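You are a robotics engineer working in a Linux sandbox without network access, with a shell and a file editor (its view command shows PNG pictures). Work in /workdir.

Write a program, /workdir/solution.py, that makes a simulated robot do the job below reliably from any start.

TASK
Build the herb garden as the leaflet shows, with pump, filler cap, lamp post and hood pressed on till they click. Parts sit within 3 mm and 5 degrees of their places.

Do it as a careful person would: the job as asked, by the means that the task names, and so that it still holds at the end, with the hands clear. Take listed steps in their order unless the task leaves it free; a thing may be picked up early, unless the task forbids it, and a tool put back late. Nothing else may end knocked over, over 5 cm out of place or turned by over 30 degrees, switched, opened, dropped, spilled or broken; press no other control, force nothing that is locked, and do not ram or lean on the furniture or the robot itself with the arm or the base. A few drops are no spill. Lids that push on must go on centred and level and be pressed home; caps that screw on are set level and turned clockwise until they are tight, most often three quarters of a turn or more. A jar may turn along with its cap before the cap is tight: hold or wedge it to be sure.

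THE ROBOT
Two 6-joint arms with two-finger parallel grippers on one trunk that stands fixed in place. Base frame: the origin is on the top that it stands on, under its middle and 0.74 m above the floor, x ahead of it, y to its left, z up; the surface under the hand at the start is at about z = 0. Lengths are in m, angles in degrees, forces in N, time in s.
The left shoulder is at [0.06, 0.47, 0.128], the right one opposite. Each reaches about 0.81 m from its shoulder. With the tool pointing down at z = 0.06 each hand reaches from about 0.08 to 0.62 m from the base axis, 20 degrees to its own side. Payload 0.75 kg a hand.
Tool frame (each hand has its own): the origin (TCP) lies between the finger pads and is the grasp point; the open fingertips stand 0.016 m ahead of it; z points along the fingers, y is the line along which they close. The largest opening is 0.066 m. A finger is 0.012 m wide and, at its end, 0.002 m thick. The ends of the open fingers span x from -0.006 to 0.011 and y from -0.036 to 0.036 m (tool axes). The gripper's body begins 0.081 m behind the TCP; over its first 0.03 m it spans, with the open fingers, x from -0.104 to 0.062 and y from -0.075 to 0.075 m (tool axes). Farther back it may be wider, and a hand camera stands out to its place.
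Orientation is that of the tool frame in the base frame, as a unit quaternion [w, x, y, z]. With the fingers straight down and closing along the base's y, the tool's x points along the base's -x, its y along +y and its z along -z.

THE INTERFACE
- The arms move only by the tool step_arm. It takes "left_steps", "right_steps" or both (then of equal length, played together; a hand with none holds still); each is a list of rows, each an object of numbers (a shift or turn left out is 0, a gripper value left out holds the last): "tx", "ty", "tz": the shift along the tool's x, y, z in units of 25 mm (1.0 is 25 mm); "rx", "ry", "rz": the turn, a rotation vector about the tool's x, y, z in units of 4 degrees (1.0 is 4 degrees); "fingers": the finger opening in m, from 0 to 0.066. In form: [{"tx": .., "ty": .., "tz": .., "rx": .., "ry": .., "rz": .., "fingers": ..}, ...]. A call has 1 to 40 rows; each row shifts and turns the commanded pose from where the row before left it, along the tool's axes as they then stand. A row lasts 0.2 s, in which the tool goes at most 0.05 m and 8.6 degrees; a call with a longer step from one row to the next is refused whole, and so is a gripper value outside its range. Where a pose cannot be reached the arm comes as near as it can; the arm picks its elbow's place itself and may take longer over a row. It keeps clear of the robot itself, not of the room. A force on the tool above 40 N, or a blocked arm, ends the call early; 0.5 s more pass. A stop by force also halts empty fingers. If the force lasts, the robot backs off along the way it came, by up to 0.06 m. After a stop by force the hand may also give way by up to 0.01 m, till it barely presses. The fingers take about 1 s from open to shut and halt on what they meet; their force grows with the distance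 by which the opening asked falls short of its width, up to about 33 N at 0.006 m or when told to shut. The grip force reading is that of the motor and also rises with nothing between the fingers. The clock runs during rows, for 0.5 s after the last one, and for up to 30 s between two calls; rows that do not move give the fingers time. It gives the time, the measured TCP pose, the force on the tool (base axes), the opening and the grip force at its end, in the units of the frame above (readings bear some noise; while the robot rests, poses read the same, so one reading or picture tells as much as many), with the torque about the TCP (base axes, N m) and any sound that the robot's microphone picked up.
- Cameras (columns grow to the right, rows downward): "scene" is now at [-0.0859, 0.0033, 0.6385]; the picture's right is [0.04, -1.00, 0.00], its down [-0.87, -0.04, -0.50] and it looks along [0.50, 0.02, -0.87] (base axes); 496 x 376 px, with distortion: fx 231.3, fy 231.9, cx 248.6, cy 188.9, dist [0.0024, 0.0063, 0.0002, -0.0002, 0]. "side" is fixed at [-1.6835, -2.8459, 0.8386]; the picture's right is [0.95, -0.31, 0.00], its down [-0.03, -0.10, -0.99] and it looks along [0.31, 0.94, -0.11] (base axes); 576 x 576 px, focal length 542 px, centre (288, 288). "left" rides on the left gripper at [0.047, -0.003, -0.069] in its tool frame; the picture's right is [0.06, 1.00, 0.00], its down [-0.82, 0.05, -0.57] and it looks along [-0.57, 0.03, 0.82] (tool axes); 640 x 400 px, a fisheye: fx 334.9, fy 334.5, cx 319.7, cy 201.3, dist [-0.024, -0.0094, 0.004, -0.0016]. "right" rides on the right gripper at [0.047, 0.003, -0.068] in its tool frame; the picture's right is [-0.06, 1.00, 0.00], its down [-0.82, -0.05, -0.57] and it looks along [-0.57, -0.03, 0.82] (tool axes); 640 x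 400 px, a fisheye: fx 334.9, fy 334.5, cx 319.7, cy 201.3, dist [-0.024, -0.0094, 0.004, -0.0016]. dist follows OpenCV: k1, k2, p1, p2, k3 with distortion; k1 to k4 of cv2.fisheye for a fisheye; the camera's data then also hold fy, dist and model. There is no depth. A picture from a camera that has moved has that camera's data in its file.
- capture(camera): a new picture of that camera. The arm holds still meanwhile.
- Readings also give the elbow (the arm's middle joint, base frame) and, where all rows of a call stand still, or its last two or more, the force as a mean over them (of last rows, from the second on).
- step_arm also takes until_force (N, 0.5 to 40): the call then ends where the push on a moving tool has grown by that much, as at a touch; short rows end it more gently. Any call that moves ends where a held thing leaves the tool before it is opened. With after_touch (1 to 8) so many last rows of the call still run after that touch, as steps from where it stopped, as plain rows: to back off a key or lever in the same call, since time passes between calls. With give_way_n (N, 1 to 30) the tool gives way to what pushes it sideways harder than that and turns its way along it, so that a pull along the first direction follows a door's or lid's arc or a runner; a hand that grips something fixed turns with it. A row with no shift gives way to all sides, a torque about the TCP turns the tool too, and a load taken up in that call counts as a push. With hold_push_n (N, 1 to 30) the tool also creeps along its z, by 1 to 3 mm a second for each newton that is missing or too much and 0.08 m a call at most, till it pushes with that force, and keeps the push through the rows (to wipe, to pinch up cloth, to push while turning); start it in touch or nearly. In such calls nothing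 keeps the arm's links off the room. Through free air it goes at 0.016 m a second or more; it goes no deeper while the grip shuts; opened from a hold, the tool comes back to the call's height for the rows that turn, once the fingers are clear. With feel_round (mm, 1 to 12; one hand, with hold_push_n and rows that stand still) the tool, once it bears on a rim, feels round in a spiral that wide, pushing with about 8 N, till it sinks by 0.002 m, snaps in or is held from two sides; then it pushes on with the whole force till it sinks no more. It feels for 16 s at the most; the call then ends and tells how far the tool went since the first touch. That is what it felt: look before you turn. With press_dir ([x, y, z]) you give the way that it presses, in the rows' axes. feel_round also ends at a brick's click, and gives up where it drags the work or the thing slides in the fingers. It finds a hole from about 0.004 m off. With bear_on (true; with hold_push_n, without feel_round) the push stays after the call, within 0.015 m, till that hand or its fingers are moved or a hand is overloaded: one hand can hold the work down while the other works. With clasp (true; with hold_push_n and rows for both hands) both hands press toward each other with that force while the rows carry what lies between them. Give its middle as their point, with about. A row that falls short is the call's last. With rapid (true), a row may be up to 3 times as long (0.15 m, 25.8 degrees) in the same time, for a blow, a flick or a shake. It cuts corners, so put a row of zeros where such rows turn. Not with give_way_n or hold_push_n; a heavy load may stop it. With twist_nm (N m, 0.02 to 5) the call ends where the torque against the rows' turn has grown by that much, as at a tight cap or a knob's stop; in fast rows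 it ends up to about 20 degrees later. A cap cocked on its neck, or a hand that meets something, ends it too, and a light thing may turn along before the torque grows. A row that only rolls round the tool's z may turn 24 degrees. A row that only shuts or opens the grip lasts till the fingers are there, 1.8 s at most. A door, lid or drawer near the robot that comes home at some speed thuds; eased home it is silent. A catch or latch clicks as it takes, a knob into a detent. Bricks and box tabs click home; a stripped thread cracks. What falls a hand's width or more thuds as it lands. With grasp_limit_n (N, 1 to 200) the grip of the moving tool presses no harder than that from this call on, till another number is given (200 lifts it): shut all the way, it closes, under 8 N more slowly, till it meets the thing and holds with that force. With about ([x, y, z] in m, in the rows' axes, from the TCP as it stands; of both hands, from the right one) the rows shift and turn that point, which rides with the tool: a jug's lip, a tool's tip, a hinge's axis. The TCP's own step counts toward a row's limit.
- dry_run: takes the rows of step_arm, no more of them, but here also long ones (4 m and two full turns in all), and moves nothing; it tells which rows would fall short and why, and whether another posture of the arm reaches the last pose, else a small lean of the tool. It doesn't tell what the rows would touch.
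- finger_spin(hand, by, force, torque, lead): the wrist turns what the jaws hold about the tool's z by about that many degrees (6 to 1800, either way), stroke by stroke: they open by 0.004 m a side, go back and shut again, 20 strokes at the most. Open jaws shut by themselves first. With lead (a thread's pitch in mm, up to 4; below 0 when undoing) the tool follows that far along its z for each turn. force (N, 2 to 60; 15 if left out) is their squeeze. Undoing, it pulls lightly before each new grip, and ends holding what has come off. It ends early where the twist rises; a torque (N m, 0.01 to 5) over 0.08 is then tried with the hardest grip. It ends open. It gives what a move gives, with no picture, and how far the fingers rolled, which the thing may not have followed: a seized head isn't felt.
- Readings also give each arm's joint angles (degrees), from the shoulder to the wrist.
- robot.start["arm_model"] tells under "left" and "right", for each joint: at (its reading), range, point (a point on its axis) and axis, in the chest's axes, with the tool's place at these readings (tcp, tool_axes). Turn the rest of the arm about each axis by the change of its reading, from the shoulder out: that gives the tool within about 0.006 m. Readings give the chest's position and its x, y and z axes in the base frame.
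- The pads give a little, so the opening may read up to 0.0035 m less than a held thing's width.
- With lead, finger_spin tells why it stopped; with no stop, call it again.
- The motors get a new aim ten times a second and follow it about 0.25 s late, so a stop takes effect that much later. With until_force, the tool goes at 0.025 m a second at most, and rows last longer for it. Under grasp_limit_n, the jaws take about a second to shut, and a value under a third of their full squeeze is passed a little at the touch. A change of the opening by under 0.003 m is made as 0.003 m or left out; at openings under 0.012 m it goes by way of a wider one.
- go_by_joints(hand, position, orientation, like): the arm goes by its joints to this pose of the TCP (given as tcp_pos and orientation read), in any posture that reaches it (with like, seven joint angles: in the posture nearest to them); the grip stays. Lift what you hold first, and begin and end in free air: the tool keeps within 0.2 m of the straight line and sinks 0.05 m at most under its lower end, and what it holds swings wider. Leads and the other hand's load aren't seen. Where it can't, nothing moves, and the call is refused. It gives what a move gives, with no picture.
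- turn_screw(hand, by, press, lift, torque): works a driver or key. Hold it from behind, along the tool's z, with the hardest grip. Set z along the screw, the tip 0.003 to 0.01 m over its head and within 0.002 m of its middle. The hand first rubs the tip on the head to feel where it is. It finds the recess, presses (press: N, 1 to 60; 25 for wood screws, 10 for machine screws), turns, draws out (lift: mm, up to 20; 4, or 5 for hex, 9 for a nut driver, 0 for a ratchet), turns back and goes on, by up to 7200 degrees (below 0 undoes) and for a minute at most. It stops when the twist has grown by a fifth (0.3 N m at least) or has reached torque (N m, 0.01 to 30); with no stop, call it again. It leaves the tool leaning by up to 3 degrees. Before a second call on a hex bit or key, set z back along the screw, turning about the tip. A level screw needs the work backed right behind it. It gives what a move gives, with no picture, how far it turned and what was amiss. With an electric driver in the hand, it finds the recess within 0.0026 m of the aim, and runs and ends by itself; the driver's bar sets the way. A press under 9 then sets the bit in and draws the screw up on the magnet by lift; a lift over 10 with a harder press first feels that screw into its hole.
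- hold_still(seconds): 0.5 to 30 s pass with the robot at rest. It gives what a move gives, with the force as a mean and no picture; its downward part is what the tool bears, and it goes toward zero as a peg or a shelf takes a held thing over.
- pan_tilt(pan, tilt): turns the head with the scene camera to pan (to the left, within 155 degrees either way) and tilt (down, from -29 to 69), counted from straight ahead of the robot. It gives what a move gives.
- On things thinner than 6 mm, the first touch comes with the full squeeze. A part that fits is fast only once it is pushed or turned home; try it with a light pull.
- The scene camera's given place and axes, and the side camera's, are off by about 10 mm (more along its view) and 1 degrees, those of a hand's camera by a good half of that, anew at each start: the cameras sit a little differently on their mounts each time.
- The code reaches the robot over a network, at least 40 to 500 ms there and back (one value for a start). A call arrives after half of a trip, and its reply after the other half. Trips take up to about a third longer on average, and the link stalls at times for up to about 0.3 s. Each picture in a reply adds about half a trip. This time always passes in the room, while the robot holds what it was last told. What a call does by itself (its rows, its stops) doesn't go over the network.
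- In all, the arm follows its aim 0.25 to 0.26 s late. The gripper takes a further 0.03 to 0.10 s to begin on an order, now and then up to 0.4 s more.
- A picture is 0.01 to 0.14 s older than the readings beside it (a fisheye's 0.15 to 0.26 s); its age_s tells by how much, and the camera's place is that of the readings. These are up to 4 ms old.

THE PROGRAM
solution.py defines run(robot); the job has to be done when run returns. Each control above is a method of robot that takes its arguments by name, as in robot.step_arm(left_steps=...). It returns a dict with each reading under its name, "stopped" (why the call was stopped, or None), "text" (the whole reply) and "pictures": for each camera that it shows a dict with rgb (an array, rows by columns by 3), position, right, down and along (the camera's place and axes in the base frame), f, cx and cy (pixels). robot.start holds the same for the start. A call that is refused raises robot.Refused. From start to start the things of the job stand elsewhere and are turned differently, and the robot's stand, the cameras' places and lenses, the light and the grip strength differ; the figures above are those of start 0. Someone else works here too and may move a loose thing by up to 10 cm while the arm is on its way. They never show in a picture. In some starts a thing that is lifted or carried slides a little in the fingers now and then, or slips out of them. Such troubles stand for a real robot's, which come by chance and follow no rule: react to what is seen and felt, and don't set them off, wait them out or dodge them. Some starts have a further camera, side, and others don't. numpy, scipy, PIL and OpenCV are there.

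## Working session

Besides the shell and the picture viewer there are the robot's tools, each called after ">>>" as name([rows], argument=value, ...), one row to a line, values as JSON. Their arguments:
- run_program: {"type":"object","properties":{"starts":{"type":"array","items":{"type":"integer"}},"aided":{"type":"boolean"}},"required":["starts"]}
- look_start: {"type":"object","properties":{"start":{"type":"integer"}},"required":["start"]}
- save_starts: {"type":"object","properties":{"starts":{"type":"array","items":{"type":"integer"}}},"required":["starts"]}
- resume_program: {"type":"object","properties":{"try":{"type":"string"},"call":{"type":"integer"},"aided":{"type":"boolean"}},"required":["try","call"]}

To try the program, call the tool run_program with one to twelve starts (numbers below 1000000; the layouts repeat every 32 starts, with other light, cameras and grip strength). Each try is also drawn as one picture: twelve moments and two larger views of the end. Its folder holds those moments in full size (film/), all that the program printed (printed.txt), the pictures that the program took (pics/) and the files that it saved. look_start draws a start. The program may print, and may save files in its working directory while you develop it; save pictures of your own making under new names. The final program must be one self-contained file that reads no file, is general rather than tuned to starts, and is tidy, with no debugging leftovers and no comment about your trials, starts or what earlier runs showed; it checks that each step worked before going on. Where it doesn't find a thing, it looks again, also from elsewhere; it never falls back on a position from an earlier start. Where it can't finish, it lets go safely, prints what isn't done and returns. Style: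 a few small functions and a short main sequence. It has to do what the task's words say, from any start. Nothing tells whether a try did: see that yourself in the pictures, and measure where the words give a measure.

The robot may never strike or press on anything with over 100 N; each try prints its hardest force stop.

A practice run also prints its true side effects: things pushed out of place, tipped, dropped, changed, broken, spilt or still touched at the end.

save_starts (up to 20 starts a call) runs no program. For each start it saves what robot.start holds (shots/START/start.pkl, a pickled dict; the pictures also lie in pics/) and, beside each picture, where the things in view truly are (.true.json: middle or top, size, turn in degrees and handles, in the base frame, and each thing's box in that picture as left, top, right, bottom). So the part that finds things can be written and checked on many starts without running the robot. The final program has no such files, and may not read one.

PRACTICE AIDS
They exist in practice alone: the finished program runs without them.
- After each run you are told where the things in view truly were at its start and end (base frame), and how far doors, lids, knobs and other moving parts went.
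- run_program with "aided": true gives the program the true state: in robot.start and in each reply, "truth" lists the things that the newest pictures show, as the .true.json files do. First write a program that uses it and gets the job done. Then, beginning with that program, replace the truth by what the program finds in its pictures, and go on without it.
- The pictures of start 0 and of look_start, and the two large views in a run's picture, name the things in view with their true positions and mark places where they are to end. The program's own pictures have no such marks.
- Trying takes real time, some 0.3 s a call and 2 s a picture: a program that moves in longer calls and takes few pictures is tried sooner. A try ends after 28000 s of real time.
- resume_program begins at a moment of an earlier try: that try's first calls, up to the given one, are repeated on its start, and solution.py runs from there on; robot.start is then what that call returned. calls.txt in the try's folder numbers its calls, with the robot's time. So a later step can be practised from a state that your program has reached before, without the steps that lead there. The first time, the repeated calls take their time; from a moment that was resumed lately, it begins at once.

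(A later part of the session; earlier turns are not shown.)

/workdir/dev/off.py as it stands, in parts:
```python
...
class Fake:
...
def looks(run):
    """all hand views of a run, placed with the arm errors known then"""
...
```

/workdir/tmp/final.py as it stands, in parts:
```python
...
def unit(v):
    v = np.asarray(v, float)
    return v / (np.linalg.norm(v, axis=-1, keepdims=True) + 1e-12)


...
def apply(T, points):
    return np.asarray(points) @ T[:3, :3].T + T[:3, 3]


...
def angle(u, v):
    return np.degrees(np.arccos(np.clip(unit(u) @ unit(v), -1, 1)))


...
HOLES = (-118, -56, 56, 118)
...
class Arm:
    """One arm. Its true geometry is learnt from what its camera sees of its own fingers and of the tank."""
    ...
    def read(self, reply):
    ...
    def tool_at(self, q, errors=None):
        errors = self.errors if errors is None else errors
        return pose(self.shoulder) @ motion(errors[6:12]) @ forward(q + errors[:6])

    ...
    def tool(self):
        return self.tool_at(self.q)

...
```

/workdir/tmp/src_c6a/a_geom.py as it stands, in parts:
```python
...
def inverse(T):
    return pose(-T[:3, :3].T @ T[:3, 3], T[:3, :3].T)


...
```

```bash
cd /workdir; python dev/z9.py '025_*' '027_*'; cat src/h_job.py; cat src/d_parts.py
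```

```text
pot 92 mean [ 0.23 -0.12] sd [0.7  0.86] | miss mean [ 0.06 -0.27  0.46] sd [0.56 0.67 1.19] | see sd [0.59 0.81] later moved sd [0.88 0.96] deck belief err [ 1.08 -0.38] [11.44  7.46]
    miss [0.68] resid 0.67
    see [0.85] resid 0.51
    deck [0.51] resid 0.70
    miss deck [0.72 0.55] resid 0.54
    miss deck beliefdeck [0.72 0.55 0.  ] resid 0.54
    miss pot [0. 1.] resid 0.00
    miss see deck [0.29 0.62 0.41] resid 0.42
   hole -118 [0.08 0.02] [0.51 0.88] miss [ 0.12 -0.44  0.7 ]
   hole -56 [ 0.13 -0.16] [0.56 0.81] miss [ 0.01 -0.36  0.69]
   hole 56 [ 0.21 -0.2 ] [0.58 0.93] miss [ 0.1  -0.12  0.16]
   hole 118 [ 0.52 -0.16] [0.98 0.81] miss [ 0.01 -0.16  0.28]
plug 92 mean [0.14 0.06] sd [0.95 1.  ] | miss mean [ 0.12 -0.13  0.41] sd [0.63 0.8  1.4 ] | see sd [0.96 1.1 ] later moved sd [0.97 0.75] deck belief err [ 1.23 -1.03] [11.5   7.55]
    miss [0.59] resid 0.88
    see [0.68] resid 0.67
    deck [0.55] resid 0.87
    miss deck [0.58 0.54] resid 0.76
    miss deck beliefdeck [ 0.59  0.53 -0.01] resid 0.76
    miss pot [0.41 0.66] resid 0.63
    miss see deck [0.27 0.53 0.37] resid 0.59
   hole -118 [-0.27  0.45] [0.77 0.87] miss [-0.04  0.04  0.25]
   hole -56 [ 0.34 -0.07] [1.04 1.26] miss [ 0.25 -0.46  0.97]
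   hole 56 [ 0.17 -0.29] [0.95 0.72] miss [ 0.26 -0.14  0.51]
   hole 118 [0.3  0.15] [0.88 0.91] miss [-0.    0.02 -0.11]
dome 92 mean [ 0.37 -0.33] sd [0.75 0.71] | miss mean [0.06 0.09 0.5 ] sd [0.63 0.68 0.92] | see sd [0.64 0.56] later moved sd [0.2 0.1] deck belief err [ 1.24 -0.76] [11.54  7.44]
    miss [0.85] resid 0.47
    see [0.99] resid 0.43
    deck [0.23] resid 0.71
    miss deck [0.85 0.21] resid 0.44
    miss deck beliefdeck [0.85 0.22 0.  ] resid 0.43
    miss pot [0.63 0.41] resid 0.40
    miss see deck [0.3  0.69 0.21] resid 0.39
   hole -118 [ 0.26 -0.46] [0.75 0.67] miss [-0.13 -0.07  0.11]
   hole -56 [ 0.3  -0.55] [0.66 0.7 ] miss [-0.03 -0.05  0.34]
   hole 56 [ 0.52 -0.2 ] [0.78 0.78] miss [0.22 0.17 0.84]
   hole 118 [ 0.39 -0.11] [0.78 0.58] miss [0.17 0.31 0.71]


# ---------------------------------------------------------------- the bench

# Where the left hand stands to look round, seen from the tank: place, bearing, lean and roll.
LOOKOUTS = [((0.025, 0.15, 0.185), -55, 0, -30), ((0.075, 0.02, 0.135), -60, 15, -110), ((0.025, 0, 0.135), -60, 10, 60),
            ((-0.095, 0.02, 0.185), -75, 0, 75), ((-0.055, 0.1, 0.245), -70, -10, 40), ((0, 0.27, 0.17), -85, 5, 0),
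            ((0.02, 0.32, 0.2), -160, 0, 0), ((0.08, 0.43, 0.2), -103, 12, 0), ((0.26, 0.46, 0.2), -130, 0, 0),
            ((0.22, 0.33, 0.17), -122, 10, 0), ((0.14, 0.32, 0.22), -5, -12, 0), ((0.22, 0.38, 0.2), 35, -5, 0),
            ((0.26, 0.26, 0.19), 95, -5, 0), ((0.06, 0.26, 0.22), 80, -8, 0), ((-0.06, 0.19, 0.2), 85, 5, 0),
            ((-0.02, 0.40, 0.23), -10, -8, 0)]
KIT = ['pump', 'float', 'deck', 'cap', 'post', 'hood'] + 4 * ['pot', 'plug', 'dome']
MOST_SWEEPS = 5
LOW, HIGH = np.array([0.0, -0.56, 0]), np.array([0.7, 0.58, 0.16])


class Bench:
    """The arms and all that is known to stand round them."""

    def __init__(self, robot):
        self.robot = robot
        self.arms = [Arm(robot, 'left'), Arm(robot, 'right')]
        self.things = surroundings()
        self.built, self.origin = {}, None
        self.sweeps = 0

    def without(self, *things):
        return [thing for thing in self.things if thing not in things]

    def add(self, kind, T):
        self.things.append(Thing(kind, T))
        return self.things[-1]

    def the(self, kind):
        return next(thing for thing in self.things if thing.kind == kind)

    def loose(self, kind=None):
        return [thing for thing in self.without(*self.built) if thing.kind in ([kind] if kind else KIT)]

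    def missing(self):
        kinds = list(KIT)
        for thing in self.things:
            if thing.kind in kinds:
                kinds.remove(thing.kind)
        return kinds

    def shift_built(self, base, T):
        """Takes all that is built along with one of its parts to a new pose."""
        change = T @ inverse(base.pose)
        for thing in self.built:
            thing.pose = change @ thing.pose

    def doubt_domes(self):
        """The domes stand loosely, so they need another look after a knock or a fall."""
        for part in list(self.built):
            if part.kind == 'dome':
                del self.built[part]
                part.in_doubt = True

    # -- getting about

    def move(self, arm, q):
        if q is None:
            raise Trouble('out of reach')
        path, room = route(arm, q, self.without(arm.load))
        if room < 0.02: note('route', room, len(path) // 8)
        arm.follow(path, room + 0.008)
        if arm.stopped:
            raise Trouble('the %s arm did not arrive (%s)' % (arm.side, arm.stopped))

    def park(self, arm):
        q = arm.joints_for(shift(0.27, 0.44 * arm.outward, 0.28) @ DOWN)
        if np.abs(q - arm.q).max() > 8:
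            self.move(arm, q)

    def call_on(self, arm):
        for other in self.arms:
            if other is not arm:
                self.park(other)

    # -- looking

    def look_from_above(self):
        """Finds the large things, roughly, with the head's camera."""
        for pan, tilt in ((0, 60), (12, 55), (-12, 65)):
            self.robot.pan_tilt(pan=pan, tilt=tilt)
            view = View(self.robot.capture(camera='scene')['pictures']['scene'])
            places = np.arange(0.15, 0.48, 0.012), np.arange(-0.2, 0.2, 0.012)
            found = search('tank', level_poses(*places, BOARD_TOP, range(-32, 33, 4)), [view])[0]
            found = fit(SHAPES['tank'], found.pose, [view], doubt(15, 1.2), (4, 3, 2, 2))
            if found.share > 0.5:
                break
        else:
            raise Trouble('the tank is not to be seen')
        tank = self.add('tank', levelled(found.pose, BOARD_TOP))
        self.built[tank], self.origin = None, tank.pose
        view.pose = tank.pose @ inverse(found.pose) @ view.pose
        x, y, yaw = *tank.pose[:2, 3], heading(tank.pose[:3, 0])
        boards = level_poses(x + np.arange(0.02, 0.16, 0.01), y + np.arange(-0.1, 0.1, 0.01), 0, yaw + np.arange(-6, 7, 2))
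        self.add('board', search('board', boards, [view], [tank])[0].pose)
        leaflets = level_poses(np.arange(0.45, 0.62, 0.012), np.arange(-0.25, 0.25, 0.012), 0, range(-12, 13, 4))
        self.add('leaflet', search('leaflet', leaflets, [view], [tank])[0].pose)

    def look_round(self, arm, look):
        """Pictures of the arm's side of the bench from all round, at each sweep from a little elsewhere."""
        self.call_on(arm)
        arm.fingers(OPEN)
        side, views, aside = arm.outward, [], turn(Z, 140 * self.sweeps)[:3, 0] * 0.04 * (self.sweeps > 0)
        for (x, y, z), bearing, lean, roll in LOOKOUTS:
            place = pose(apply(self.the('tank').pose, aside + (x, side * y, z)))
            q = arm.joints_for(place @ turn(Z, side * bearing) @ turn(Y, -lean) @ turn(Z, side * roll) @ DOWN)
            if strain(q) < np.inf and room_at(arm, q, self.things, OPEN) > 0.01:
                self.move(arm, q)
                views.append(look())
        arm.white = white_of(views)
        for view in views:
            view.pose, view.tints = arm.tool_at(view.q) @ arm.mount(), tints_of(view, arm.white)
        return views

    def survey(self):
        """Finds the tank, learns the arms' geometry on it, and finds the parts."""
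        unseen = Thing('unseen', np.eye(4), Shape(500).box(0, 740, -600, 600, 0, 110, drawn=''))
        self.things.append(unseen)
        for arm in self.arms:
            self.park(arm)
        self.look_from_above()
        views = []
        for arm in self.arms[::-1]:
            views += self.look_round(arm, lambda: arm.calibrate_on(self.the('tank')))
            if sum(target is not None for _, target, _, _ in arm.sightings) < 4:
                raise Trouble('the %s hand does not see the tank' % arm.side)
        self.things.remove(unseen)
        for thing in self.things:
            if thing.kind == 'fixed':
                thing.pose = shift(*np.mean([arm.errors[6:8] for arm in self.arms], 0))
        board = self.the('board')
        found = fit_part('board', board.pose, views, self.built, (10, 10, 1), (0.05, 0.05, 1), (12, 8, 5, 3))
        board.pose = levelled(found.pose, 0)
        self.take_stock(views, LOW, HIGH - 0.05 * Z)

    def find_garden(self, views):
        """Brings the pose of the tank and of all that is built on it up to date with these views."""
        base = [thing for thing in self.built if thing.kind in ('tank', 'deck')][-1]
        near, others, tank = best_views(views, base.middle, 5), self.without(base), self.the('tank')
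        found = fit_part(base.kind, base.pose, near, others, (3, 3, 0.5), (0.1, 0.1, 1), (16, 12, 8, 5, 3, 2))
        if tank.in_doubt and near and found.share < 0.5:
            (x, y, z), steps = base.pose[:3, 3], np.arange(-0.12, 0.12, 0.012)
            poses = level_poses(x + steps, y + steps, z, heading(base.pose[:3, 0]) + np.arange(-40, 41, 4))
            found = search(base.kind, poses, near[:3], (), 17, 6)[0]
        note('garden', base.kind, found.share, found.count, mm(inverse(base.pose) @ found.pose))
        if found.share > 0.5 and found.count > 200:
            self.shift_built(base, found.pose)
        tank.in_doubt = False

    def find_seated(self, views):
        """Finds a missing part that has fallen into the seat that was next, where little of it shows."""
        for seat in open_seats(self):
            if seat.kind == open_seats(self)[0].kind and seat.kind in self.missing():
                part = Thing(seat.kind, seat_poses(self, seat)[0])
                found = fit_part(part.kind, part.pose, best_views(views, part.middle, 5), self.things, 1, 2, (5, 3, 2))
                note('seated?', seat.kind, seat.place[1], found.share, found.count)
                if found.share > 0.62 and found.count > 150 and not overlaps(part, self.things):
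                    self.add(part.kind, found.pose)

    def take_stock(self, views, low, high, sought=None):
        """Brings what is known of the things within a box of space up to date with these views."""
        self.find_garden(views)
        for part in self.loose():
            near = best_views(views, part.middle, 5, self.things)
            if part is sought or len(near) > 1 and (part.middle > low)[:2].all() and (part.middle < high)[:2].all():
                found = fit_part(part.kind, part.pose, near, self.without(part), 3, 5)
                if near and found.share < 0.68 and part.kind in TINTS:
                    other = best_fit(part.kind, [found.pose], near, self.without(part), 9)
                    found = other if other.share > found.share + 0.05 and other.count > found.count / 2 else found
                note('stock', part.kind, part.middle * 1000, len(near), found.share, found.count, (Thing(part.kind, found.pose).middle - part.middle) * 1000)
                part.pose, part.in_doubt = right_way_round(part.kind, found.pose, near, self.without(part)), False
                if found.share < 0.42:
                    self.things.remove(part)
        if 'deck' in self.missing():
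            self.things += deck_in(views, self.things, low, high)
        self.things += parts_in(views, self.things, self.missing(), np.maximum(low, LOW), np.minimum(high, HIGH))
        self.find_seated(views)
        for part in self.loose('float'):
            if part.pose[2, 2] > 0.98 and not any(thing.kind == 'stand' for thing in self.things):
                self.add('stand', part.pose)

    def look_for(self, part):
        """Looks from several sides at where a part should be and takes stock there, or else everywhere."""
        spot, views = np.r_[part.middle[:2], min(part.middle[2], 0.1)], []
        arm = min(self.arms, key=lambda arm: np.linalg.norm(arm.shoulder - spot))
        self.call_on(arm)
        arm.fingers(OPEN)
        for _ in range(6):
            q = viewpoint(arm, spot, 0.25, self.things, arm.q, views)
            if q is not None:
                self.move(arm, q)
                views.append(arm.look())
                views[-1].tints = tints_of(views[-1], arm.white)
        self.take_stock(views, spot - 0.14, spot + 0.14, part)
        note('look_for', part.kind, len(views), self.missing())
        if part.kind in self.missing() and part not in self.things:
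            self.look_everywhere()

    def look_everywhere(self):
        if self.sweeps == MOST_SWEEPS:
            raise Trouble('not to be found: ' + ', '.join(self.missing()))
        self.sweeps += 1
        self.take_stock([view for arm in self.arms for view in self.look_round(arm, arm.look)], LOW, HIGH)


# ---------------------------------------------------------------- the kit
# Each shape has its origin under the middle of its foot as it stands in the finished garden.

BOARD_TOP = 0.016
HOLES = (-118, -56, 56, 118)


def tank_shape():
    shape = Shape(5).box(-62, 62, -155, 155, 0, 75, solid=False).mark(rectangle(-58, 58, -151, 151, 75))
    for wall in ((-62, -58, -155, 155, 0, 75), (58, 62, -155, 155, 0, 75), (-62, 62, -155, -151, 0, 75),
                 (-62, 62, 151, 155, 0, 75), (-58, 58, -151, 151, 0, 6)):
        shape.box(*wall, drawn='')
    shape.spacing = 0.003
    shape.box(-3.2, 35, -24.3, 24.3, 6, 9.5, solid=False).mark(rectangle(1.3, 30.5, -19.7, 19.7, 9.5))
    shape.cone(12.8, 12.8, 6, 29, x=-43, drawn='side high').mark(circle(9.3, 29, -43))
    return shape.box(62, 89, -18, 18, 0, 75).mark(rectangle(70.7, 81.3, -10.4, 10.4, 75))


def deck_shape():
    shape = Shape(5).box(-62, 62, -155, 155, 8, 12, drawn='high').box(-57, 57, -150, 150, 0, 8, drawn='')
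    shape.cone(16, 16, 12, 34, drawn='side high').mark(circle(12.7, 34)).mark(circle(6.2, 12, -43)[::2])
    for y in HOLES:
        shape.mark(circle(19.2, 12, 0, y))
    return shape


def post_ring(z):
    half = np.array([(7, -10.4), (7, 10.4), (5.4, 12), (-5.4, 12)])
    return np.c_[np.vstack([half, -half]), np.full(8, z)] / 1000


def hood_shape():
    shape = Shape(4).box(-101, -51, -135, 135, 0, 15).mark(rectangle(-82, -70, -122, 122, 15))
    return shape.box(-51, -13, -12, 12, 1, 14).box(-12.8, 12.8, -17.8, 17.8, -1, 22)


SHAPES = {
    'tank': tank_shape(),
    'pump': Shape(2, dark=2.5).box(-15, 15, -20, 20, 0, 34).cone(5, 5, 34, 46, drawn='side high'),
    'float': Shape(2).cone(9, 9, 0, 34.5, drawn='side high').cone(2.9, 2.9, 34.5, 88, drawn='side high'),
    'deck': deck_shape(),
    'cap': Shape(2).cone(19.4, 19.4, 0, 14).mark(circle(16.5, 0), -Z),
    'pot': Shape(2.5, dark=2.5).cone(14.7, 18.2, 0, 40, drawn='low side').cone(23.4, 23.4, 40, 51).bore(circle(16, 51)),
    'plug': Shape(2.5, dark=2.5).cone(11.3, 14.7, 0, 58).mark(circle(4, 58)[::2]),
    'dome': Shape(2.5).cone(27, 27, 0, 28.3).cone(27, 18, 28.3, 40, drawn='side high'),
    'post': Shape(2).box(-5, 5, -10, 10, 0, 25).loft(post_ring(25), post_ring(250)),
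    'post top': Shape(1).loft(post_ring(240), post_ring(250), drawn='high'),
    'hood': hood_shape(),
    'stand': Shape(3).cone(14, 14, 0, 10),
    'board': Shape(12).box(-160, 160, -430, 430, 0, 16, drawn='high'),
    'leaflet': Shape(10).loft(rectangle(0, 175, -210, 210, 0), rectangle(170, 175, -210, 210, 243)),
}


class Thing:
    def __init__(self, kind, T, shape=None):
        self.kind, self.pose, self.shape = kind, T, shape or SHAPES[kind]
        self.centre = (self.shape.skin.min(0) + self.shape.skin.max(0)) / 2
        self.radius = np.linalg.norm(self.shape.skin - self.centre, axis=1).max()
        self.clicked, self.in_doubt, self.tried, self.pushes = False, False, [], 0

    @property
    def middle(self):
        return apply(self.pose, self.centre)


def surroundings():
    """The bench, the walls, the neighbouring bench and the robot's own feet and mast."""
    blocks = [(-300, 900, -900, 900, -50, 0), (-300, 900, 600, 700, 0, 900), (738, 900, -900, 900, 0, 900),
              (100, 900, -900, -620, 0, 150), (500, 900, -900, -620, 0, 280), (-110, 40, -40, 40, 0, 700)]
    shapes = [Shape(500).box(*block, drawn='') for block in blocks] + [Shape(20).cone(54, 54, 0, 15, drawn='')]
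    for y in (-470, 470):
        shapes.append(Shape(20).cone(110, 108, 0, 25, 60, y, drawn='').cone(80, 68, 25, 165, 60, y, drawn=''))
    return [Thing('fixed', np.eye(4), shape) for shape in shapes]
```

```bash
cd /workdir; cat dev/off.py; cat dev/aid.py; cat dev/head.py; cat dev/x5.py; ls runs | grep -E '^02[57]'
```

```text
import pickle,glob,sys,time,copy,json
for _f in sorted(glob.glob('/workdir/src/[a-z]_*.py')): exec(compile(open(_f).read(),_f,'exec'))
np.set_printoptions(precision=2,suppress=True,linewidth=220)
class Fake:
    def __init__(s,n): s.start=pickle.load(open(f'/workdir/shots/{n%32}/start.pkl','rb'))
def mm(T): return step_of(T)*[1000,1000,1000,57.3,57.3,57.3]
def draw(view,things,scale=1.0,label='',crop=None,gamma=0.75,others=()):
    im=(np.clip(view.image/255,0,1)**gamma*255).astype(np.uint8)[:,:,::-1]; im=cv2.resize(im,None,fx=scale,fy=scale,interpolation=cv2.INTER_CUBIC); U=np.zeros((0,2))
    for t in things:
        P=apply(t.pose,edges_in_sight(t.shape,t.pose,view,[o for o in others if o is not t])[0]); u=(view.project(P)+.5)*scale-.5
        if not len(U): U=u
        for x in u: im[max(0,int(round(x[1]))):int(round(x[1]))+1+(scale>1.4),max(0,int(round(x[0]))):int(round(x[0]))+1+(scale>1.4)]=(255,0,255)
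    if crop:
        c=U.mean(0).astype(int) if len(U) else np.array([0,0]); im=cv2.copyMakeBorder(im,crop,crop,crop,crop,0)[c[1]+crop//2:c[1]+crop//2+crop,c[0]+crop//2:c[0]+crop//2+crop]
    im=im[::-1,::-1].copy() if view.fisheye else im.copy()
    cv2.putText(im,label,(5,18),0,0.55,(0,255,255),2); return im
def sheet(ims,cols,out='/workdir/tmp/a.png'):
    h=max(i.shape[0] for i in ims); w=max(i.shape[1] for i in ims); ims=[cv2.copyMakeBorder(i,0,h-i.shape[0],0,w-i.shape[1],0) for i in ims]
    while len(ims)%cols: ims.append(ims[0]*0)
    cv2.imwrite(out,np.vstack([np.hstack(ims[i:i+cols]) for i in range(0,len(ims),cols)]))
from PIL import Image
def picture(run,n,cam):
    d=json.load(open(f'{run}/pics/{n:03d}_{cam}.json')); d['rgb']=np.array(Image.open(f'{run}/pics/{n:03d}_{cam}.png').convert('RGB')); return d
def looks(run):
    """all hand views of a run, placed with the arm errors known then"""
    run=glob.glob(f'/workdir/runs/{run}*')[0]; s=int(run.split('start')[1]); out={}
    with open(run+'/views.pkl','rb') as f:
        while True:
            try: d=pickle.load(f)
            except EOFError: break
            d['run']=run; d['start']=s; out[d['n']]=d
    for side in ('left','right'):
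        files=[int(f.split('/')[-1].split('_')[0]) for f in glob.glob(f'{run}/pics/*_{side}.png')]; files=sorted(k for k in files if k); mine=[d for d in out.values() if d['side']==side]
        for d,k in zip(mine[::-1],files[::-1]): d['pic']=k
    return out
def view_of(d,errors=None):
    a=Arm(Fake(d['start']),d['side']); a.q=d['q']; a.errors=d['errors'] if errors is None else errors; a.width=d['width']
    v=a.placed(View(picture(d['run'],d['pic'],d['side']))); v.arm=a; v.things=[Thing(k,T) for k,T in d['things']]; v.d=d; return v
def load_ck(path,old=False):
    Grip.__new__.__defaults__=(0,)
    class U(pickle.Unpickler):
        def persistent_load(s,p): return None if p=='robot' else globals()[p[1]] if p[0]=='c' else SHAPES[p[1]]
    return U(open(glob.glob('/workdir/runs/'+path)[0],'rb')).load()[1]
def note(*a): pass
KINDS={'level float':'float','pot deck':'deck','net pot':'pot','seed plug':'plug','seedling dome':'dome','water pump':'pump','filler cap':'cap','lamp post':'post','lamp hood':'hood'}
HALF={'float':44,'deck':17,'pot':25.5,'plug':29,'dome':20,'pump':23,'cap':7,'post':125,'hood':11}
def true_pose(t):
    k=KINDS[t['name']]
    T=pose(t['centre'])@turn(Z,t['yaw'])@turn(X,t['tilt'])
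    if k in('pump','deck'): T=T@turn(Z,90)
    return k,T@shift(z=-HALF[k]/1000)
def aided_bench(robot):
    global ROBOT,BENCH
    ROBOT=Logged(robot); BENCH=b=Bench(ROBOT)
    f=truth_of('level float')[0]['centre']
    b.tank=b.add('tank',shift(f[0]-0.1553,f[1]-0.300,BOARD_TOP))
    b.board=b.add('board',b.tank.pose@shift(0.0902,-0.0053,-BOARD_TOP)); b.add('leaflet',shift(0.52,b.tank.pose[1,3],0))
    for t in ROBOT.truth: b.add(*true_pose(t))
    b.add('post',shift(0.2195,b.tank.pose[1,3]-0.275,0.028)@turn(Y,90))
    return b
def say_truth(part,label=''):
    c=[(np.linalg.norm(np.array(t['centre'])-part.middle),t) for t in ROBOT.truth if KINDS.get(t['name'])==part.kind]
    if c:
        t=min(c,key=lambda x:x[0])[1]; log('   truth',label,part.kind,'rel tank',(np.array(t['centre'])-BENCH.tank.pose[:3,3])*1000,'foot',(t['foot_top_z'][0]-BOARD_TOP)*1000,'yaw',t['yaw'],'tilt',t['tilt'],'belief-truth',(apply(part.pose,[0,0,HALF[part.kind]/1000])-t['centre'])*1000)
def miss(arm,T): return (apply(arm.tool,TIP)-apply(T,TIP))*1000


import pickle, time, os, traceback
np.set_printoptions(precision=2, suppress=True, linewidth=220)
def mm(T): return step_of(T)*[1000,1000,1000,57.3,57.3,57.3]
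class Logged:
    def __init__(s, robot):
        s._r=robot; s.start=robot.start; s.Refused=robot.Refused; s.n=0; s.cap=950; s.last=robot.start; s.truth=robot.start.get('truth')
    def __getattr__(s, name):
        f=getattr(s._r,name)
        def call(**kw):
            if s.n>=s.cap: raise RuntimeError('call cap')
            r=f(**kw); s.n+=1
            if r.get('truth'): s.truth=r['truth']
            if name!='capture':
                s.last=r; extra=r['text'].split('head pan, tilt:')[-1].split('\n',1)[1:]
                extra=[l for l in (extra[0].split('\n') if extra else []) if not l.startswith(('hardest press','stops so far'))]
                if extra: log('   >>',name,{k:v for k,v in kw.items() if 'steps' not in k},' | '.join(extra))
            return r
        return call
ROBOT=None
def log(*a):
    with open('log.txt','a') as f: print('%4d %6.1f'%(ROBOT.n,ROBOT.last['t']),*a,file=f)
_look=Arm.capture
def _logged_look(self):
    v=_look(self); v.n=ROBOT.n
    with open('views.pkl','ab') as f: pickle.dump(dict(n=ROBOT.n,side=self.side,q=self.q,errors=self.errors,width=self.width,truth=ROBOT.truth,load=self.load and self.load.kind,held=self.held,things=[(t.kind,t.pose) for t in BENCH.things if t.kind in SHAPES] if BENCH else []),f)
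    return v
Arm.capture=_logged_look
BENCH=None
class _P(pickle.Pickler):
    def persistent_id(s,o):
        if o is ROBOT: return 'robot'
        if isinstance(o,type) and o.__name__ in globals() and globals()[o.__name__] is o and o.__module__==Arm.__module__: return ('c',o.__name__)
        if isinstance(o,Shape):
            for k,v in SHAPES.items():
                if v is o: return ('s',k)
class _U(pickle.Unpickler):
    def persistent_load(s,p): return ROBOT if p=='robot' else globals()[p[1]] if p[0]=='c' else SHAPES[p[1]]
def checkpoint(name,*extra):
    with open('ck_%s.pkl'%name,'wb') as f: _P(f).dump((ROBOT.n,BENCH,extra))
    log('CHECKPOINT',name)
def restore(path):
    global BENCH
    ROBOT.n,BENCH,extra=_U(open(path,'rb')).load(); return (BENCH,)+extra
def truth_of(name): return [t for t in ROBOT.truth if t['name']==name]
def note(*a): log(*[round(float(x),2) if isinstance(x,(float,np.floating)) else (x[:60] if isinstance(x,str) else x) for x in a])
def review(b,seat):
    for p in b.loose(seat.kind):
        o=off_seat(b,seat,p)
        if o[0]<0.03: note('off seat',p.kind,o[0]*1000,o[1]*1000,o[2],p.clicked)
def say_parts(b):
    for p in b.loose(): log('   part',p.kind,p.middle*1000,'tilt %.0f'%angle(p.pose[:3,2],Z),'yaw %.0f'%heading(p.pose[:3,0]))
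    log('MISSING',b.missing())
_next_step=next_step
def next_step(b,seat):
    _next_step(b,seat)
    if seat not in open_seats(b): checkpoint('s%d'%SEATS.index(seat))
def go(b):
    try:
        build(b); log('GAVE UP '+open_seats(b)[0].kind if open_seats(b) else 'DONE')
    except Exception: log(traceback.format_exc())
    ROBOT.cap+=60
    try: stand_back(b)
    except Exception: log(traceback.format_exc())
    log('cpu %.0f'%time.process_time())
def fresh(robot):
    global ROBOT,BENCH
    ROBOT=Logged(robot); BENCH=b=Bench(ROBOT)
    try: b.survey()
    except Exception: return log(traceback.format_exc())
    say_parts(b); checkpoint('s-1'); go(b)
def resumed(robot,run,i):
    global ROBOT,BENCH
    ROBOT=Logged(robot); b,=restore('/workdir/runs/%s/ck_s%d.pkl'%(run,i))
    for a in b.arms: a.read(robot.start)
    ROBOT.cap=ROBOT.n+45*(17-i)+60
    go(b)
run=fresh
025_start140
025_start141
025_start142
025_start143
025_start144
025_start145
025_start146
025_start147
025_start148
025_start149
025_start150
025_start151
027_start164
027_start165
027_start166
027_start167
027_start168
027_start169
027_start170
027_start171
027_start172
027_start173
027_start174
027_start177
```

```bash
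cd /workdir; cat > dev/z10.py <<'EOF'
exec(open('/workdir/dev/off.py').read())
for pat in sys.argv[1:]:
 for run in sorted(glob.glob('/workdir/runs/'+pat)):
    name=run.split('/')[-1]; txt=open(run+'/log.txt').read()
    L=looks(name); s=int(run.split('start')[1]); tank=np.array([.2557,-.0008+(.05 if s%32 in(7,10) else 0)])
    ev=[(int(l.split()[0]),' '.join(l.split()[1:5])) for l in txt.split('\n') if '=====' in l]
    last={}
    print(name)
    for n in sorted(L):
        while ev and ev[0][0]<=n: print('  ',*ev.pop(0))
        out=[]
        for t in L[n]['truth'] or []:
            c=np.array(t['centre']); r=(c[:2]-tank)*1000
            h=min(HOLES+(0,),key=lambda h:abs(r[1]-h))
            if t['name'] in('pot deck','net pot','seed plug','seedling dome') and abs(r[0])<8 and abs(r[1]-h)<8 and .07<c[2]<.118:
                v=(round(r[0],1),round(r[1]-h,1),round(c[2]*1000),t['tilt'])
                if last.get((t['name'],h))!=v: out.append('%s%d %s'%(t['name'].split()[-1],h,' '.join(map(str,v)))); last[t['name'],h]=v
        if out: print('        ',n,L[n]['load'],' | '.join(out))
EOF
python dev/z10.py '027_start164' '027_start168' | sed 's/np.float64//g'
```

```text
027_start164
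   69 149.9 ===== rest pump
   88 212.6 ===== rest pump
   106 254.8 ===== pump 0
   133 299.3 ===== float 0
   161 346.5 ===== deck 0
   183 388.8 ===== cap 0
         183 None deck0 0.3 0.8 100 0
   216 448.0 ===== pot -118
         216 None deck0 -0.7 0.8 100 0
   249 514.0 ===== pot -56
         249 None deck0 -0.7 -0.2 100 0 | pot-118 0.3 -1.2 81 0
   270 551.1 ===== pot 56
         270 None pot-56 0.3 -0.2 81 0
   293 589.2 ===== pot 118
         293 None pot56 0.3 0.8 81 0
   316 626.2 ===== plug -118
         316 None pot118 -0.7 0.8 81 0
   343 672.4 ===== plug -56
         343 None deck0 -0.7 0.8 100 0 | pot-118 -1.7 0.8 81 0 | pot56 0.3 1.8 81 0 | plug-118 -1.7 1.8 88 0 | pot118 -0.7 1.8 81 0
   367 716.8 ===== plug 56
         367 None pot-118 -1.7 1.8 81 0 | plug-56 -1.7 2.8 88 0 | plug-118 -1.7 2.8 88 0 | pot-56 -1.7 1.8 81 0
   390 759.9 ===== plug 118
         390 None plug56 0.3 0.8 88 0
   412 800.5 ===== dome 118
         412 None deck0 1.3 0.8 100 0 | pot-118 0.3 1.8 81 0 | plug-56 0.3 2.8 88 0 | pot56 1.3 1.8 81 0 | plug-118 -0.7 2.8 88 0 | pot-56 -0.7 2.8 81 0 | plug56 2.3 0.8 88 0 | pot118 2.3 1.8 81 0 | plug118 2.3 2.8 88 0
   439 846.5 ===== dome 56
         439 None dome118 0.3 -0.2 115 0 | pot118 0.3 0.8 81 0 | plug118 -0.7 0.8 88 0
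   459 881.5 ===== dome -56
         459 None dome56 1.3 0.8 115 0
   480 919.8 ===== dome -118
         480 None plug-56 1.3 0.8 88 0 | pot-56 0.3 0.8 81 0 | dome-56 0.3 -0.2 115 0
   504 962.8 ===== post 0
         504 None pot-118 0.3 0.8 81 0 | plug-118 0.3 1.8 88 0 | dome-118 0.3 0.8 115 0
   537 1014.6 ===== hood 0
         583 None deck0 0.3 0.8 100 0
027_start168
   63 152.2 ===== rest pump
   82 218.2 ===== rest pump
   101 274.8 ===== pump 0
   127 325.2 ===== float 0
   149 370.9 ===== deck 0
   174 428.4 ===== deck 0
   199 482.6 ===== cap 0
         199 None deck0 0.3 -0.2 100 0
         221 cap deck0 0.3 -1.2 100 0
   235 552.9 ===== pot -118
         235 None deck0 0.3 -0.2 100 0
         261 pot deck0 0.3 0.8 100 0
   272 621.5 ===== pot -56
         272 None pot-118 -0.7 0.8 81 0
   301 675.8 ===== pot 56
         301 None pot-56 -0.7 0.8 81 0
   324 721.6 ===== pot 118
         324 None pot56 0.3 -0.2 81 0
   350 771.4 ===== plug -118
         350 None deck0 1.3 0.8 100 0 | pot-118 0.3 0.8 81 0 | pot118 2.3 1.8 81 0 | pot-56 0.3 0.8 81 0
   379 830.0 ===== plug -56
         379 None plug-118 0.3 -0.2 88 0
   411 923.9 ===== plug 56
         411 None plug-56 -0.7 0.8 88 0
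   436 977.2 ===== rest plug
         436 None plug56 -0.7 -0.2 88 0
   453 1016.0 ===== plug 118
   476 1067.4 ===== dome 118
         476 None pot118 1.3 0.8 81 0 | plug118 0.3 0.8 88 0
   502 1123.8 ===== dome 56
         502 None deck0 0.3 0.8 100 0 | dome118 1.3 0.8 115 0
   530 1178.3 ===== dome -56
         530 None dome56 0.3 0.8 115 0 | pot56 0.3 0.8 81 0
   558 1231.5 ===== dome -118
         558 None plug-56 -0.7 -1.2 88 0 | pot-56 -0.7 -0.2 81 0 | dome-56 -0.7 -1.2 115 0
   580 1278.1 ===== post 0
         580 None pot-118 0.3 -0.2 81 0 | dome-118 0.3 -0.2 115 0 | plug-118 0.3 -1.2 88 0
   611 1339.0 ===== hood 0
         662 None plug-56 -0.7 -0.2 88 0
```

```bash
cd /workdir; awk '/===== plug -118/,/===== post/' runs/027_start164/log.txt | grep -vE 'CHECKPOINT|route' | cut -c1-170 | head -150
```

```text
 316  626.2 ===== plug -118 drop 0.01 from [394.93 233.33  45.07] tilt 0.96 left 1.79 leans 23.2 24.04
 319  634.3 see plug 0.87 116 [-0.42 -0.97 -1.03]
 321  637.9 lower 11.06 [-1.65 -2.34 11.64] [ 0.3 -0.8  1.2] None
 322  639.5 lower 0.0 [-1.67 -0.79  0.59] [-0.1 -0.2  0.4] None
 326  645.4 gripped 27.8 28.4 [-0.89  0.38 -0.69]
 329  653.2 load plug 0.75 84 [-2.38 -0.19  0.74 -0.32  1.62  0.26]
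 329  653.2 base deck 0.93 45 [ 0.6  -0.78  0.14 -0.   -0.   -0.02]
 332  658.0 above [ 0.45 -0.09 44.55]
 333  658.0 load plug 0.74 84 [-0.16 -0.02  0.19  0.07  0.12  0.02]
 333  658.0 base deck 0.94 50 [ 0.27 -0.39  0.12 -0.01  0.    0.04]
 335  660.6 above [ 0.35  0.21 44.66]
 336  662.3 lower 6.83 [-0.68  0.33  5.73] [ 1.9 -7.5  1.5] None
 337  663.9 lower 0.0 [0.21 0.05 4.26] [ 2.  -5.9  0.7] None
 338  665.5 lower 23.51 [ 0.58 -0.3  28.09] [ 1.  -6.2  0.9] None
 339  667.3 lower 11.75 [ 0.68  1.12 11.17] [ 2.2 -7.7  1.6] None
 340  668.9 lower 0.0 [-0.13  0.89 -0.75] [-0.9  2.9 -0.5] None
 343  672.4 see plug 0.76 70 [-2.07  3.17 -0.47]
 343  672.4 off seat plug 3.79 -0.47 1.14 False
 343  672.4 ===== plug -56 drop 0.0 from [223.05 399.93  45.14] tilt 1.4 left 4.76 leans 10.7 12.04
 345  680.0 see plug 0.83 106 [ 0.07 -0.21 -1.27]
 348  684.9 lower 11.36 [ 0.27  0.54 11.78] [ 0.2 -0.7  1.2] None
 349  686.5 lower 0.0 [-1.42 -0.85  0.18] [0.5 0.5 2.9] None
 351  689.7 gripped 27.4 28.4 [-0.19 -0.2   0.47]
 354  698.1 load plug 0.64 85 [-1.5   0.03  0.88  0.19  0.57 -0.01]
 354  698.1 base deck 0.75 48 [-0.31  0.   -0.06  0.01  0.   -0.14]
 357  703.2 above [ 0.45 -1.67 50.31]
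 358  703.2 load plug 0.64 85 [-0.4   0.03  0.34  0.15  0.32 -0.03]
 358  703.2 base deck 0.81 48 [-0.32  0.11 -0.2   0.02  0.   -0.05]
 359  705.1 above [-0.24  0.28 47.65]
 360  706.7 lower 5.83 [0.12 0.61 5.03] [ 2.1 -6.6  2.5] None
 361  708.3 lower 0.0 [-0.06  0.79  0.45] [ 0.2 -0.7  0.9] None
 362  710.1 lower 24.3 [-0.13  0.92 22.29] [ 0.6 -0.9  1.2] None
 363  711.7 lower 12.15 [0.16 1.81 8.33] [ 0.1 -2.6  1. ] None
 364  713.4 lower 0.0 [-0.93  1.16 -1.56] [ 0.7 -0.4  1.2] None
 367  716.8 see plug 0.89 70 [-1.63  3.03 -0.33]
 367  716.8 off seat plug 3.44 -0.33 0.84 False
 367  716.8 ===== plug 56 drop 0.0 from [381.91 407.8   45.71] tilt 0.91 left 3.52 leans 0.91 0.03
 369  724.0 see plug 0.94 106 [ 0.27 -0.08 -0.82]
 371  727.6 lower 16.27 [ 0.98  0.04 15.51] [ 0.4 -0.4  0.8] None
 372  729.2 lower 8.14 [0.1  0.4  7.27] [0.8 0.8 1.7] None
 373  730.8 lower 0.0 [ 0.03  0.06 -0.92] [0.  0.8 1.4] None
 374  733.1 gripped 27.8 28.4 [-0.76 -0.3  -2.63]
 377  741.6 load plug 0.66 82 [-1.49 -0.01  0.77  0.4   0.35  0.1 ]
 377  741.6 base deck 0.79 57 [-0.37  0.65 -0.42  0.02 -0.    0.09]
 380  746.1 above [ 0.81  0.38 47.17]
 381  746.1 load plug 0.69 83 [-1.01  0.09  1.17 -0.01  0.76  0.05]
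 381  746.1 base deck 0.82 56 [ 0.06  0.32 -0.04  0.02  0.01  0.16]
 382  748.0 above [-0.42  0.04 48.65]
 383  749.6 lower 6.32 [ 1.36 -0.53  5.71] [ 0.1 -2.   1.4] None
 384  751.2 lower 0.0 [ 0.18 -0.01 -1.84] [ 0.9 -0.7  0.9] None
 385  752.9 lower 22.78 [ 1.43  0.1  23.82] [ 0.4 -0.5  0.3] None
 386  754.7 lower 11.39 [ 0.2  -0.88 12.96] [ 0.3 -1.1  1.4] None
 387  756.5 lower 0.0 [0.68 0.07 1.66] [ 0.9 -0.6  2. ] None
 390  759.9 see plug 0.67 70 [0.65 0.64 1.22]
 390  759.9 off seat plug 0.91 1.22 1.88 False
 390  759.9 ===== plug 118 drop 0.0 from [499.47 404.09  45.26] tilt 1.07 left 2.91 leans 1.07 0.03
 392  767.4 see plug 0.95 115 [ 0.38  0.15 -0.4 ]
 394  771.0 lower 10.87 [ 0.42  0.05 10.71] [1.  0.  1.3] None
 395  772.6 lower 0.0 [ 0.76 -0.31  0.17] [0.3 0.2 1.2] None
 396  774.6 gripped 27.4 28.4 [ 0.74 -0.24 -1.25]
 399  782.7 load plug 0.75 83 [ 0.34 -0.2  -0.79 -0.57 -0.21 -0.48]
 399  782.7 base deck 0.89 99 [-0.22  0.52 -0.16 -0.    0.   -0.06]
 402  787.2 above [ 0.04 -0.32 49.51]
 403  787.2 load plug 0.75 83 [-0.22 -0.1   0.17 -0.16  0.26 -0.54]
 403  787.2 base deck 0.81 98 [ 0.44 -0.32  0.12 -0.   -0.    0.07]
 404  788.8 above [-0.3  -0.03 48.96]
 405  790.4 lower 6.48 [-0.16  1.51  4.57] [ 1.5 -1.7  0.9] None
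 406  792.1 lower 0.0 [-0.19  0.83 -0.03] [-0.2 -0.7  1.2] None
 407  793.9 lower 23.98 [-0.12  1.35 22.09] [ 0.4 -1.   1.5] None
 408  795.5 lower 11.99 [-1.99  1.05 11.42] [ 0.9 -0.5  1.7] None
 409  797.1 lower 0.0 [0.48 2.63 1.41] [-0.9 -0.1  7. ] None
 412  800.5 see plug 0.8 71 [0.96 2.69 0.47]
 412  800.5 off seat plug 2.86 0.47 1.77 False
 412  800.5 ===== dome 118 drop 0.0 from [ 221.95 -220.82   35.73] tilt 0.53 right 1.93 leans 24.39 24.02
 416  811.9 see dome 0.95 143 [-0.31 -0.07  1.01]
 418  815.5 lower 11.41 [ 1.09 -0.42 12.19] [0.5 0.2 1.6] None
 419  817.3 lower 0.0 [0.8  0.67 0.53] [0.4 1.5 0.9] None
 423  822.9 gripped 51.4 54.0 [ 0.12 -0.61  2.5 ]
 426  829.9 load dome 0.82 115 [-0.54  0.03 -0.66  0.5   0.14  1.68]
 426  829.9 base deck 0.61 33 [ 1.19  0.8   0.38  0.03 -0.02 -0.16]
 428  833.1 above [ 0.05  0.23 23.49]
 429  833.1 load dome 0.89 116 [ 0.02  0.04 -0.11  0.28 -0.15  0.69]
 429  833.1 base deck 0.8 35 [ 0.27  0.28  0.28  0.02 -0.01  0.09]
 433  838.2 above [-0.43  0.23 25.41]
 434  839.9 lower 6.7 [-1.06  0.02  5.78] [2.9 7.7 1.1] None
 435  841.5 lower 0.0 [-0.54  0.78 -1.42] [0.7 1.5 6.1] None
 436  843.1 lower 0.0 [0.48 0.04 0.4 ] [0.5 0.4 4.8] None
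 439  846.5 see dome 0.9 143 [ 0.63 -0.03  0.41]
 439  846.5 off seat dome 0.63 0.41 0.14 False
 439  846.5 ===== dome 56 drop 0.0 from [ 304.2  -221.4    35.96] tilt 0.59 right 1.32 leans 12.22 12.08
 441  852.3 see dome 0.9 168 [-0.45 -0.23  0.59]
 444  857.1 lower 10.82 [ 0.37  1.   10.19] [1.  0.2 2.1] None
 445  858.8 lower 0.0 [0.72 0.09 1.27] [-0.1  1.1  1.3] None
 446  861.0 gripped 51.8 54.0 [ 0.23 -0.53 -0.35]
 449  868.3 load dome 0.79 124 [ 0.04 -0.01 -0.26 -0.06 -0.12 -1.17]
 449  868.3 base deck 0.93 41 [-0.27 -0.08 -0.11 -0.01  0.    0.17]
 451  871.7 above [-0.54 -0.16 25.  ]
 452  871.7 load dome 0.88 123 [-0.08 -0.04  0.11 -0.1   0.   -0.49]
 452  871.7 base deck 0.89 37 [ 0.88  0.    0.5   0.01 -0.02  0.1 ]
 453  873.1 above [ 0.09  0.24 25.49]
 454  874.7 lower 6.75 [ 0.27 -0.09  6.66] [-0.6 -0.2  1.1] None
 455  876.3 lower 0.0 [0.4  1.42 1.76] [0.4 1.2 1.7] None
 456  878.1 lower 0.0 [1.26 1.19 4.85] [1.6 4.3 1.6] None
 459  881.5 see dome 0.97 157 [ 1.19  0.95 -0.31]
 459  881.5 off seat dome 1.52 -0.31 0.16 False
 459  881.5 ===== dome -56 drop 0.0 from [ 386.25 -222.21   35.85] tilt 0.31 right 1.21 leans 0.31 0.09
 461  888.4 see dome 0.88 163 [-0.59 -0.1   0.36]
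 463  892.0 lower 10.84 [-0.85  0.07 10.03] [1.2 0.3 2. ] None
 464  893.6 lower 0.0 [-0.24  0.68  0.01] [-0.1  0.8  1.7] None
 465  895.6 gripped 52.2 54.0 [-0.59 -0.64 -2.28]
 468  903.8 load dome 0.83 134 [-0.31 -0.24  0.46 -0.44  0.43  0.59]
 468  903.8 base deck 0.96 71 [-1.15 -1.11 -0.67 -0.01  0.02 -0.04]
 471  908.2 above [-0.14  0.11 25.16]
 472  908.2 load dome 0.9 134 [-0.   -0.09 -0.04  0.15 -0.02  0.92]
 472  908.2 base deck 0.97 69 [ 0.05 -0.22  0.43 -0.01 -0.01  0.03]
 474  911.3 above [-0.32  0.37 25.47]
 475  912.9 lower 6.74 [-0.24  0.87  7.62] [-0.8  0.4  1.5] None
 476  914.5 lower 0.0 [0.08 1.18 1.26] [0.5 0.9 1.4] None
 477  916.3 lower 0.0 [0.25 0.07 0.95] [-0.2  0.1  1.2] None
 480  919.8 see dome 0.88 160 [0.6  0.04 0.37]
 480  919.8 off seat dome 0.6 0.37 0.17 False
 480  919.8 ===== dome -118 drop 0.0 from [ 468.15 -222.7    35.9 ] tilt 0.31 right 1.18 leans 0.31 0.06
 482  926.6 see dome 0.89 163 [-0.74 -0.3   0.07]
 484  930.2 lower 11.88 [ 0.35 -1.15 12.3 ] [0.5 1.4 1.1] None
 485  932.0 lower 0.0 [-1.   -0.4   0.22] [1.1 0.4 1.2] None
 489  937.7 gripped 52.2 54.0 [-1.87 -0.71 -0.88]
 492  946.7 load dome 0.87 134 [-0.79 -0.26  1.8  -0.51  0.62  1.07]
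 492  946.7 base deck 0.65 116 [ 0.62  0.03  0.02 -0.01  0.   -0.23]
 495  951.2 above [ 0.05 -0.35 24.96]
 496  951.2 load dome 0.86 135 [-0.04 -0.12  0.02  0.28 -0.03  1.68]
 496  951.2 base deck 0.61 108 [-0.13  0.2   0.35  0.    0.01  0.05]
 498  954.2 above [ 0.19  0.56 24.06]
 499  955.9 lower 6.03 [0.79 1.21 7.6 ] [ 0.4 -0.3  0.9] None
 500  957.5 lower 0.0 [ 0.01 -0.22  0.03] [0.2 0.6 1.2] None
 501  959.3 lower 0.0 [0.18 0.64 1.97] [0.6 0.4 2.7] None
 504  962.8 see dome 0.84 143 [ 0.75  1.   -0.33]
 504  962.8 off seat dome 1.25 -0.33 0.79 False
 504  962.8 ===== post 0 drop 0.0 from [ 344.38 -287.16   30.1 ] tilt 89.82 right 2.66 leans 28.44 62.22
```

```bash
cd /workdir; cat > dev/z11.py <<'EOF'
exec(open('/workdir/dev/off.py').read())
R={}
NM={'plug':'seed plug','pot':'net pot','dome':'seedling dome'}
for pat in sys.argv[1:]:
 for run in sorted(glob.glob('/workdir/runs/'+pat)):
    name=run.split('/')[-1]; L=looks(name); s=int(run.split('start')[1]); ns=sorted(L)
    arms={k:Arm(Fake(s),k) for k in('left','right')}
    for i in range(2,len(ns)-1):
        first,d,nx=L[ns[i-1]],L[ns[i]],L[ns[i+1]]
        k=d['load']
        if k not in NM or first['load']!=k or nx['load'] or L[ns[i-2]]['load']: continue
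        a=arms[d['side']]; tool=a.tool_at(d['q'],d['errors']); deck=[T for kk,T in nx['things'] if kk=='deck'][0]
        c=[0,0,HALF[k]/1000]
        pre=apply(inverse(deck)@tool@first['held'],c)*1000; post=apply(inverse(deck)@tool@nx['held'],c)*1000
        dk=[t for t in d['truth'] if t['name']=='pot deck']
        ts=[t for t in d['truth'] if t['name']==NM[k] and t['centre'][2]>.125]
        if not dk or len(ts)!=1: continue
        tr=(np.array(ts[0]['centre'])-dk[0]['centre'])*1000+[0,0,17]
        Rt=(inverse(deck)@tool)[:3,:3]
        h=min(HOLES,key=lambda h:abs(tr[1]-h))
        fin=[(np.array(t['centre'])-dk[0]['centre'])*1000-[0,h,0] for t in nx['truth'] if t['name']==NM[k]]
        fin=min(fin,key=lambda r:np.hypot(*r[:2]))
        if np.hypot(*fin[:2])>6: continue
        R.setdefault(k,[]).append(dict(s=s,h=h,side=d['side'],n=d['n'],run=name,pre=pre-tr,post=post-tr,Rt=Rt,fin=fin,tilt=ts[0]['tilt'],
            btilt=angle((inverse(deck)@tool@nx['held'])[:3,2],Z),ptilt=angle((inverse(deck)@tool@first['held'])[:3,2],Z)))
pickle.dump(R,open('/workdir/tmp/z11.pkl','wb'))
for k,a in R.items():
    print(k,len(a))
    for key in('pre','post'):
        w=np.array([r[key] for r in a]); t=np.array([r['Rt'].T@r[key] for r in a])
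        # horizontal direction of tool x
        hx=np.array([[r[key][:2]@unit(r['Rt'][:2,0]),r[key][:2]@unit(r['Rt'][:2,1])] for r in a])
        print('  ',key,'world mean',w.mean(0),'sd',w.std(0),'| tool mean',t.mean(0),'sd',t.std(0),'| level',hx.mean(0),hx.std(0))
    e=np.array([r['post'][:2] for r in a]).ravel(); f=np.array([r['fin'][:2] for r in a]).ravel()
    print('   fin sd',f.std(),'coef on post err',np.polyfit(e,f,1),'true tilt',np.mean([r['tilt'] for r in a]))
    dx=np.array([(r['Rt'].T@(r['post']-r['pre'])) for r in a]); ex=np.array([(r['Rt'].T@r['post']) for r in a])
    print('   correction mean',dx.mean(0),'sd',dx.std(0),'post err on correction x',np.polyfit(dx[:,0],ex[:,0],1),'z',np.polyfit(dx[:,2],ex[:,2],1))
for r in R['plug']:
    if r['s']==164: print(r['h'],r['pre'],r['post'],r['Rt'].T@r['pre'],r['Rt'].T@r['post'],r['fin'],r['tilt'],r['btilt'])
EOF
python dev/z11.py '025_*' '027_*' '024_*'
```

```text
Traceback (most recent call last):
  File "/workdir/dev/z11.py", line 13, in <module>
    c=[0,0,HALF[k]/1000]
           ^^^^
NameError: name 'HALF' is not defined
```

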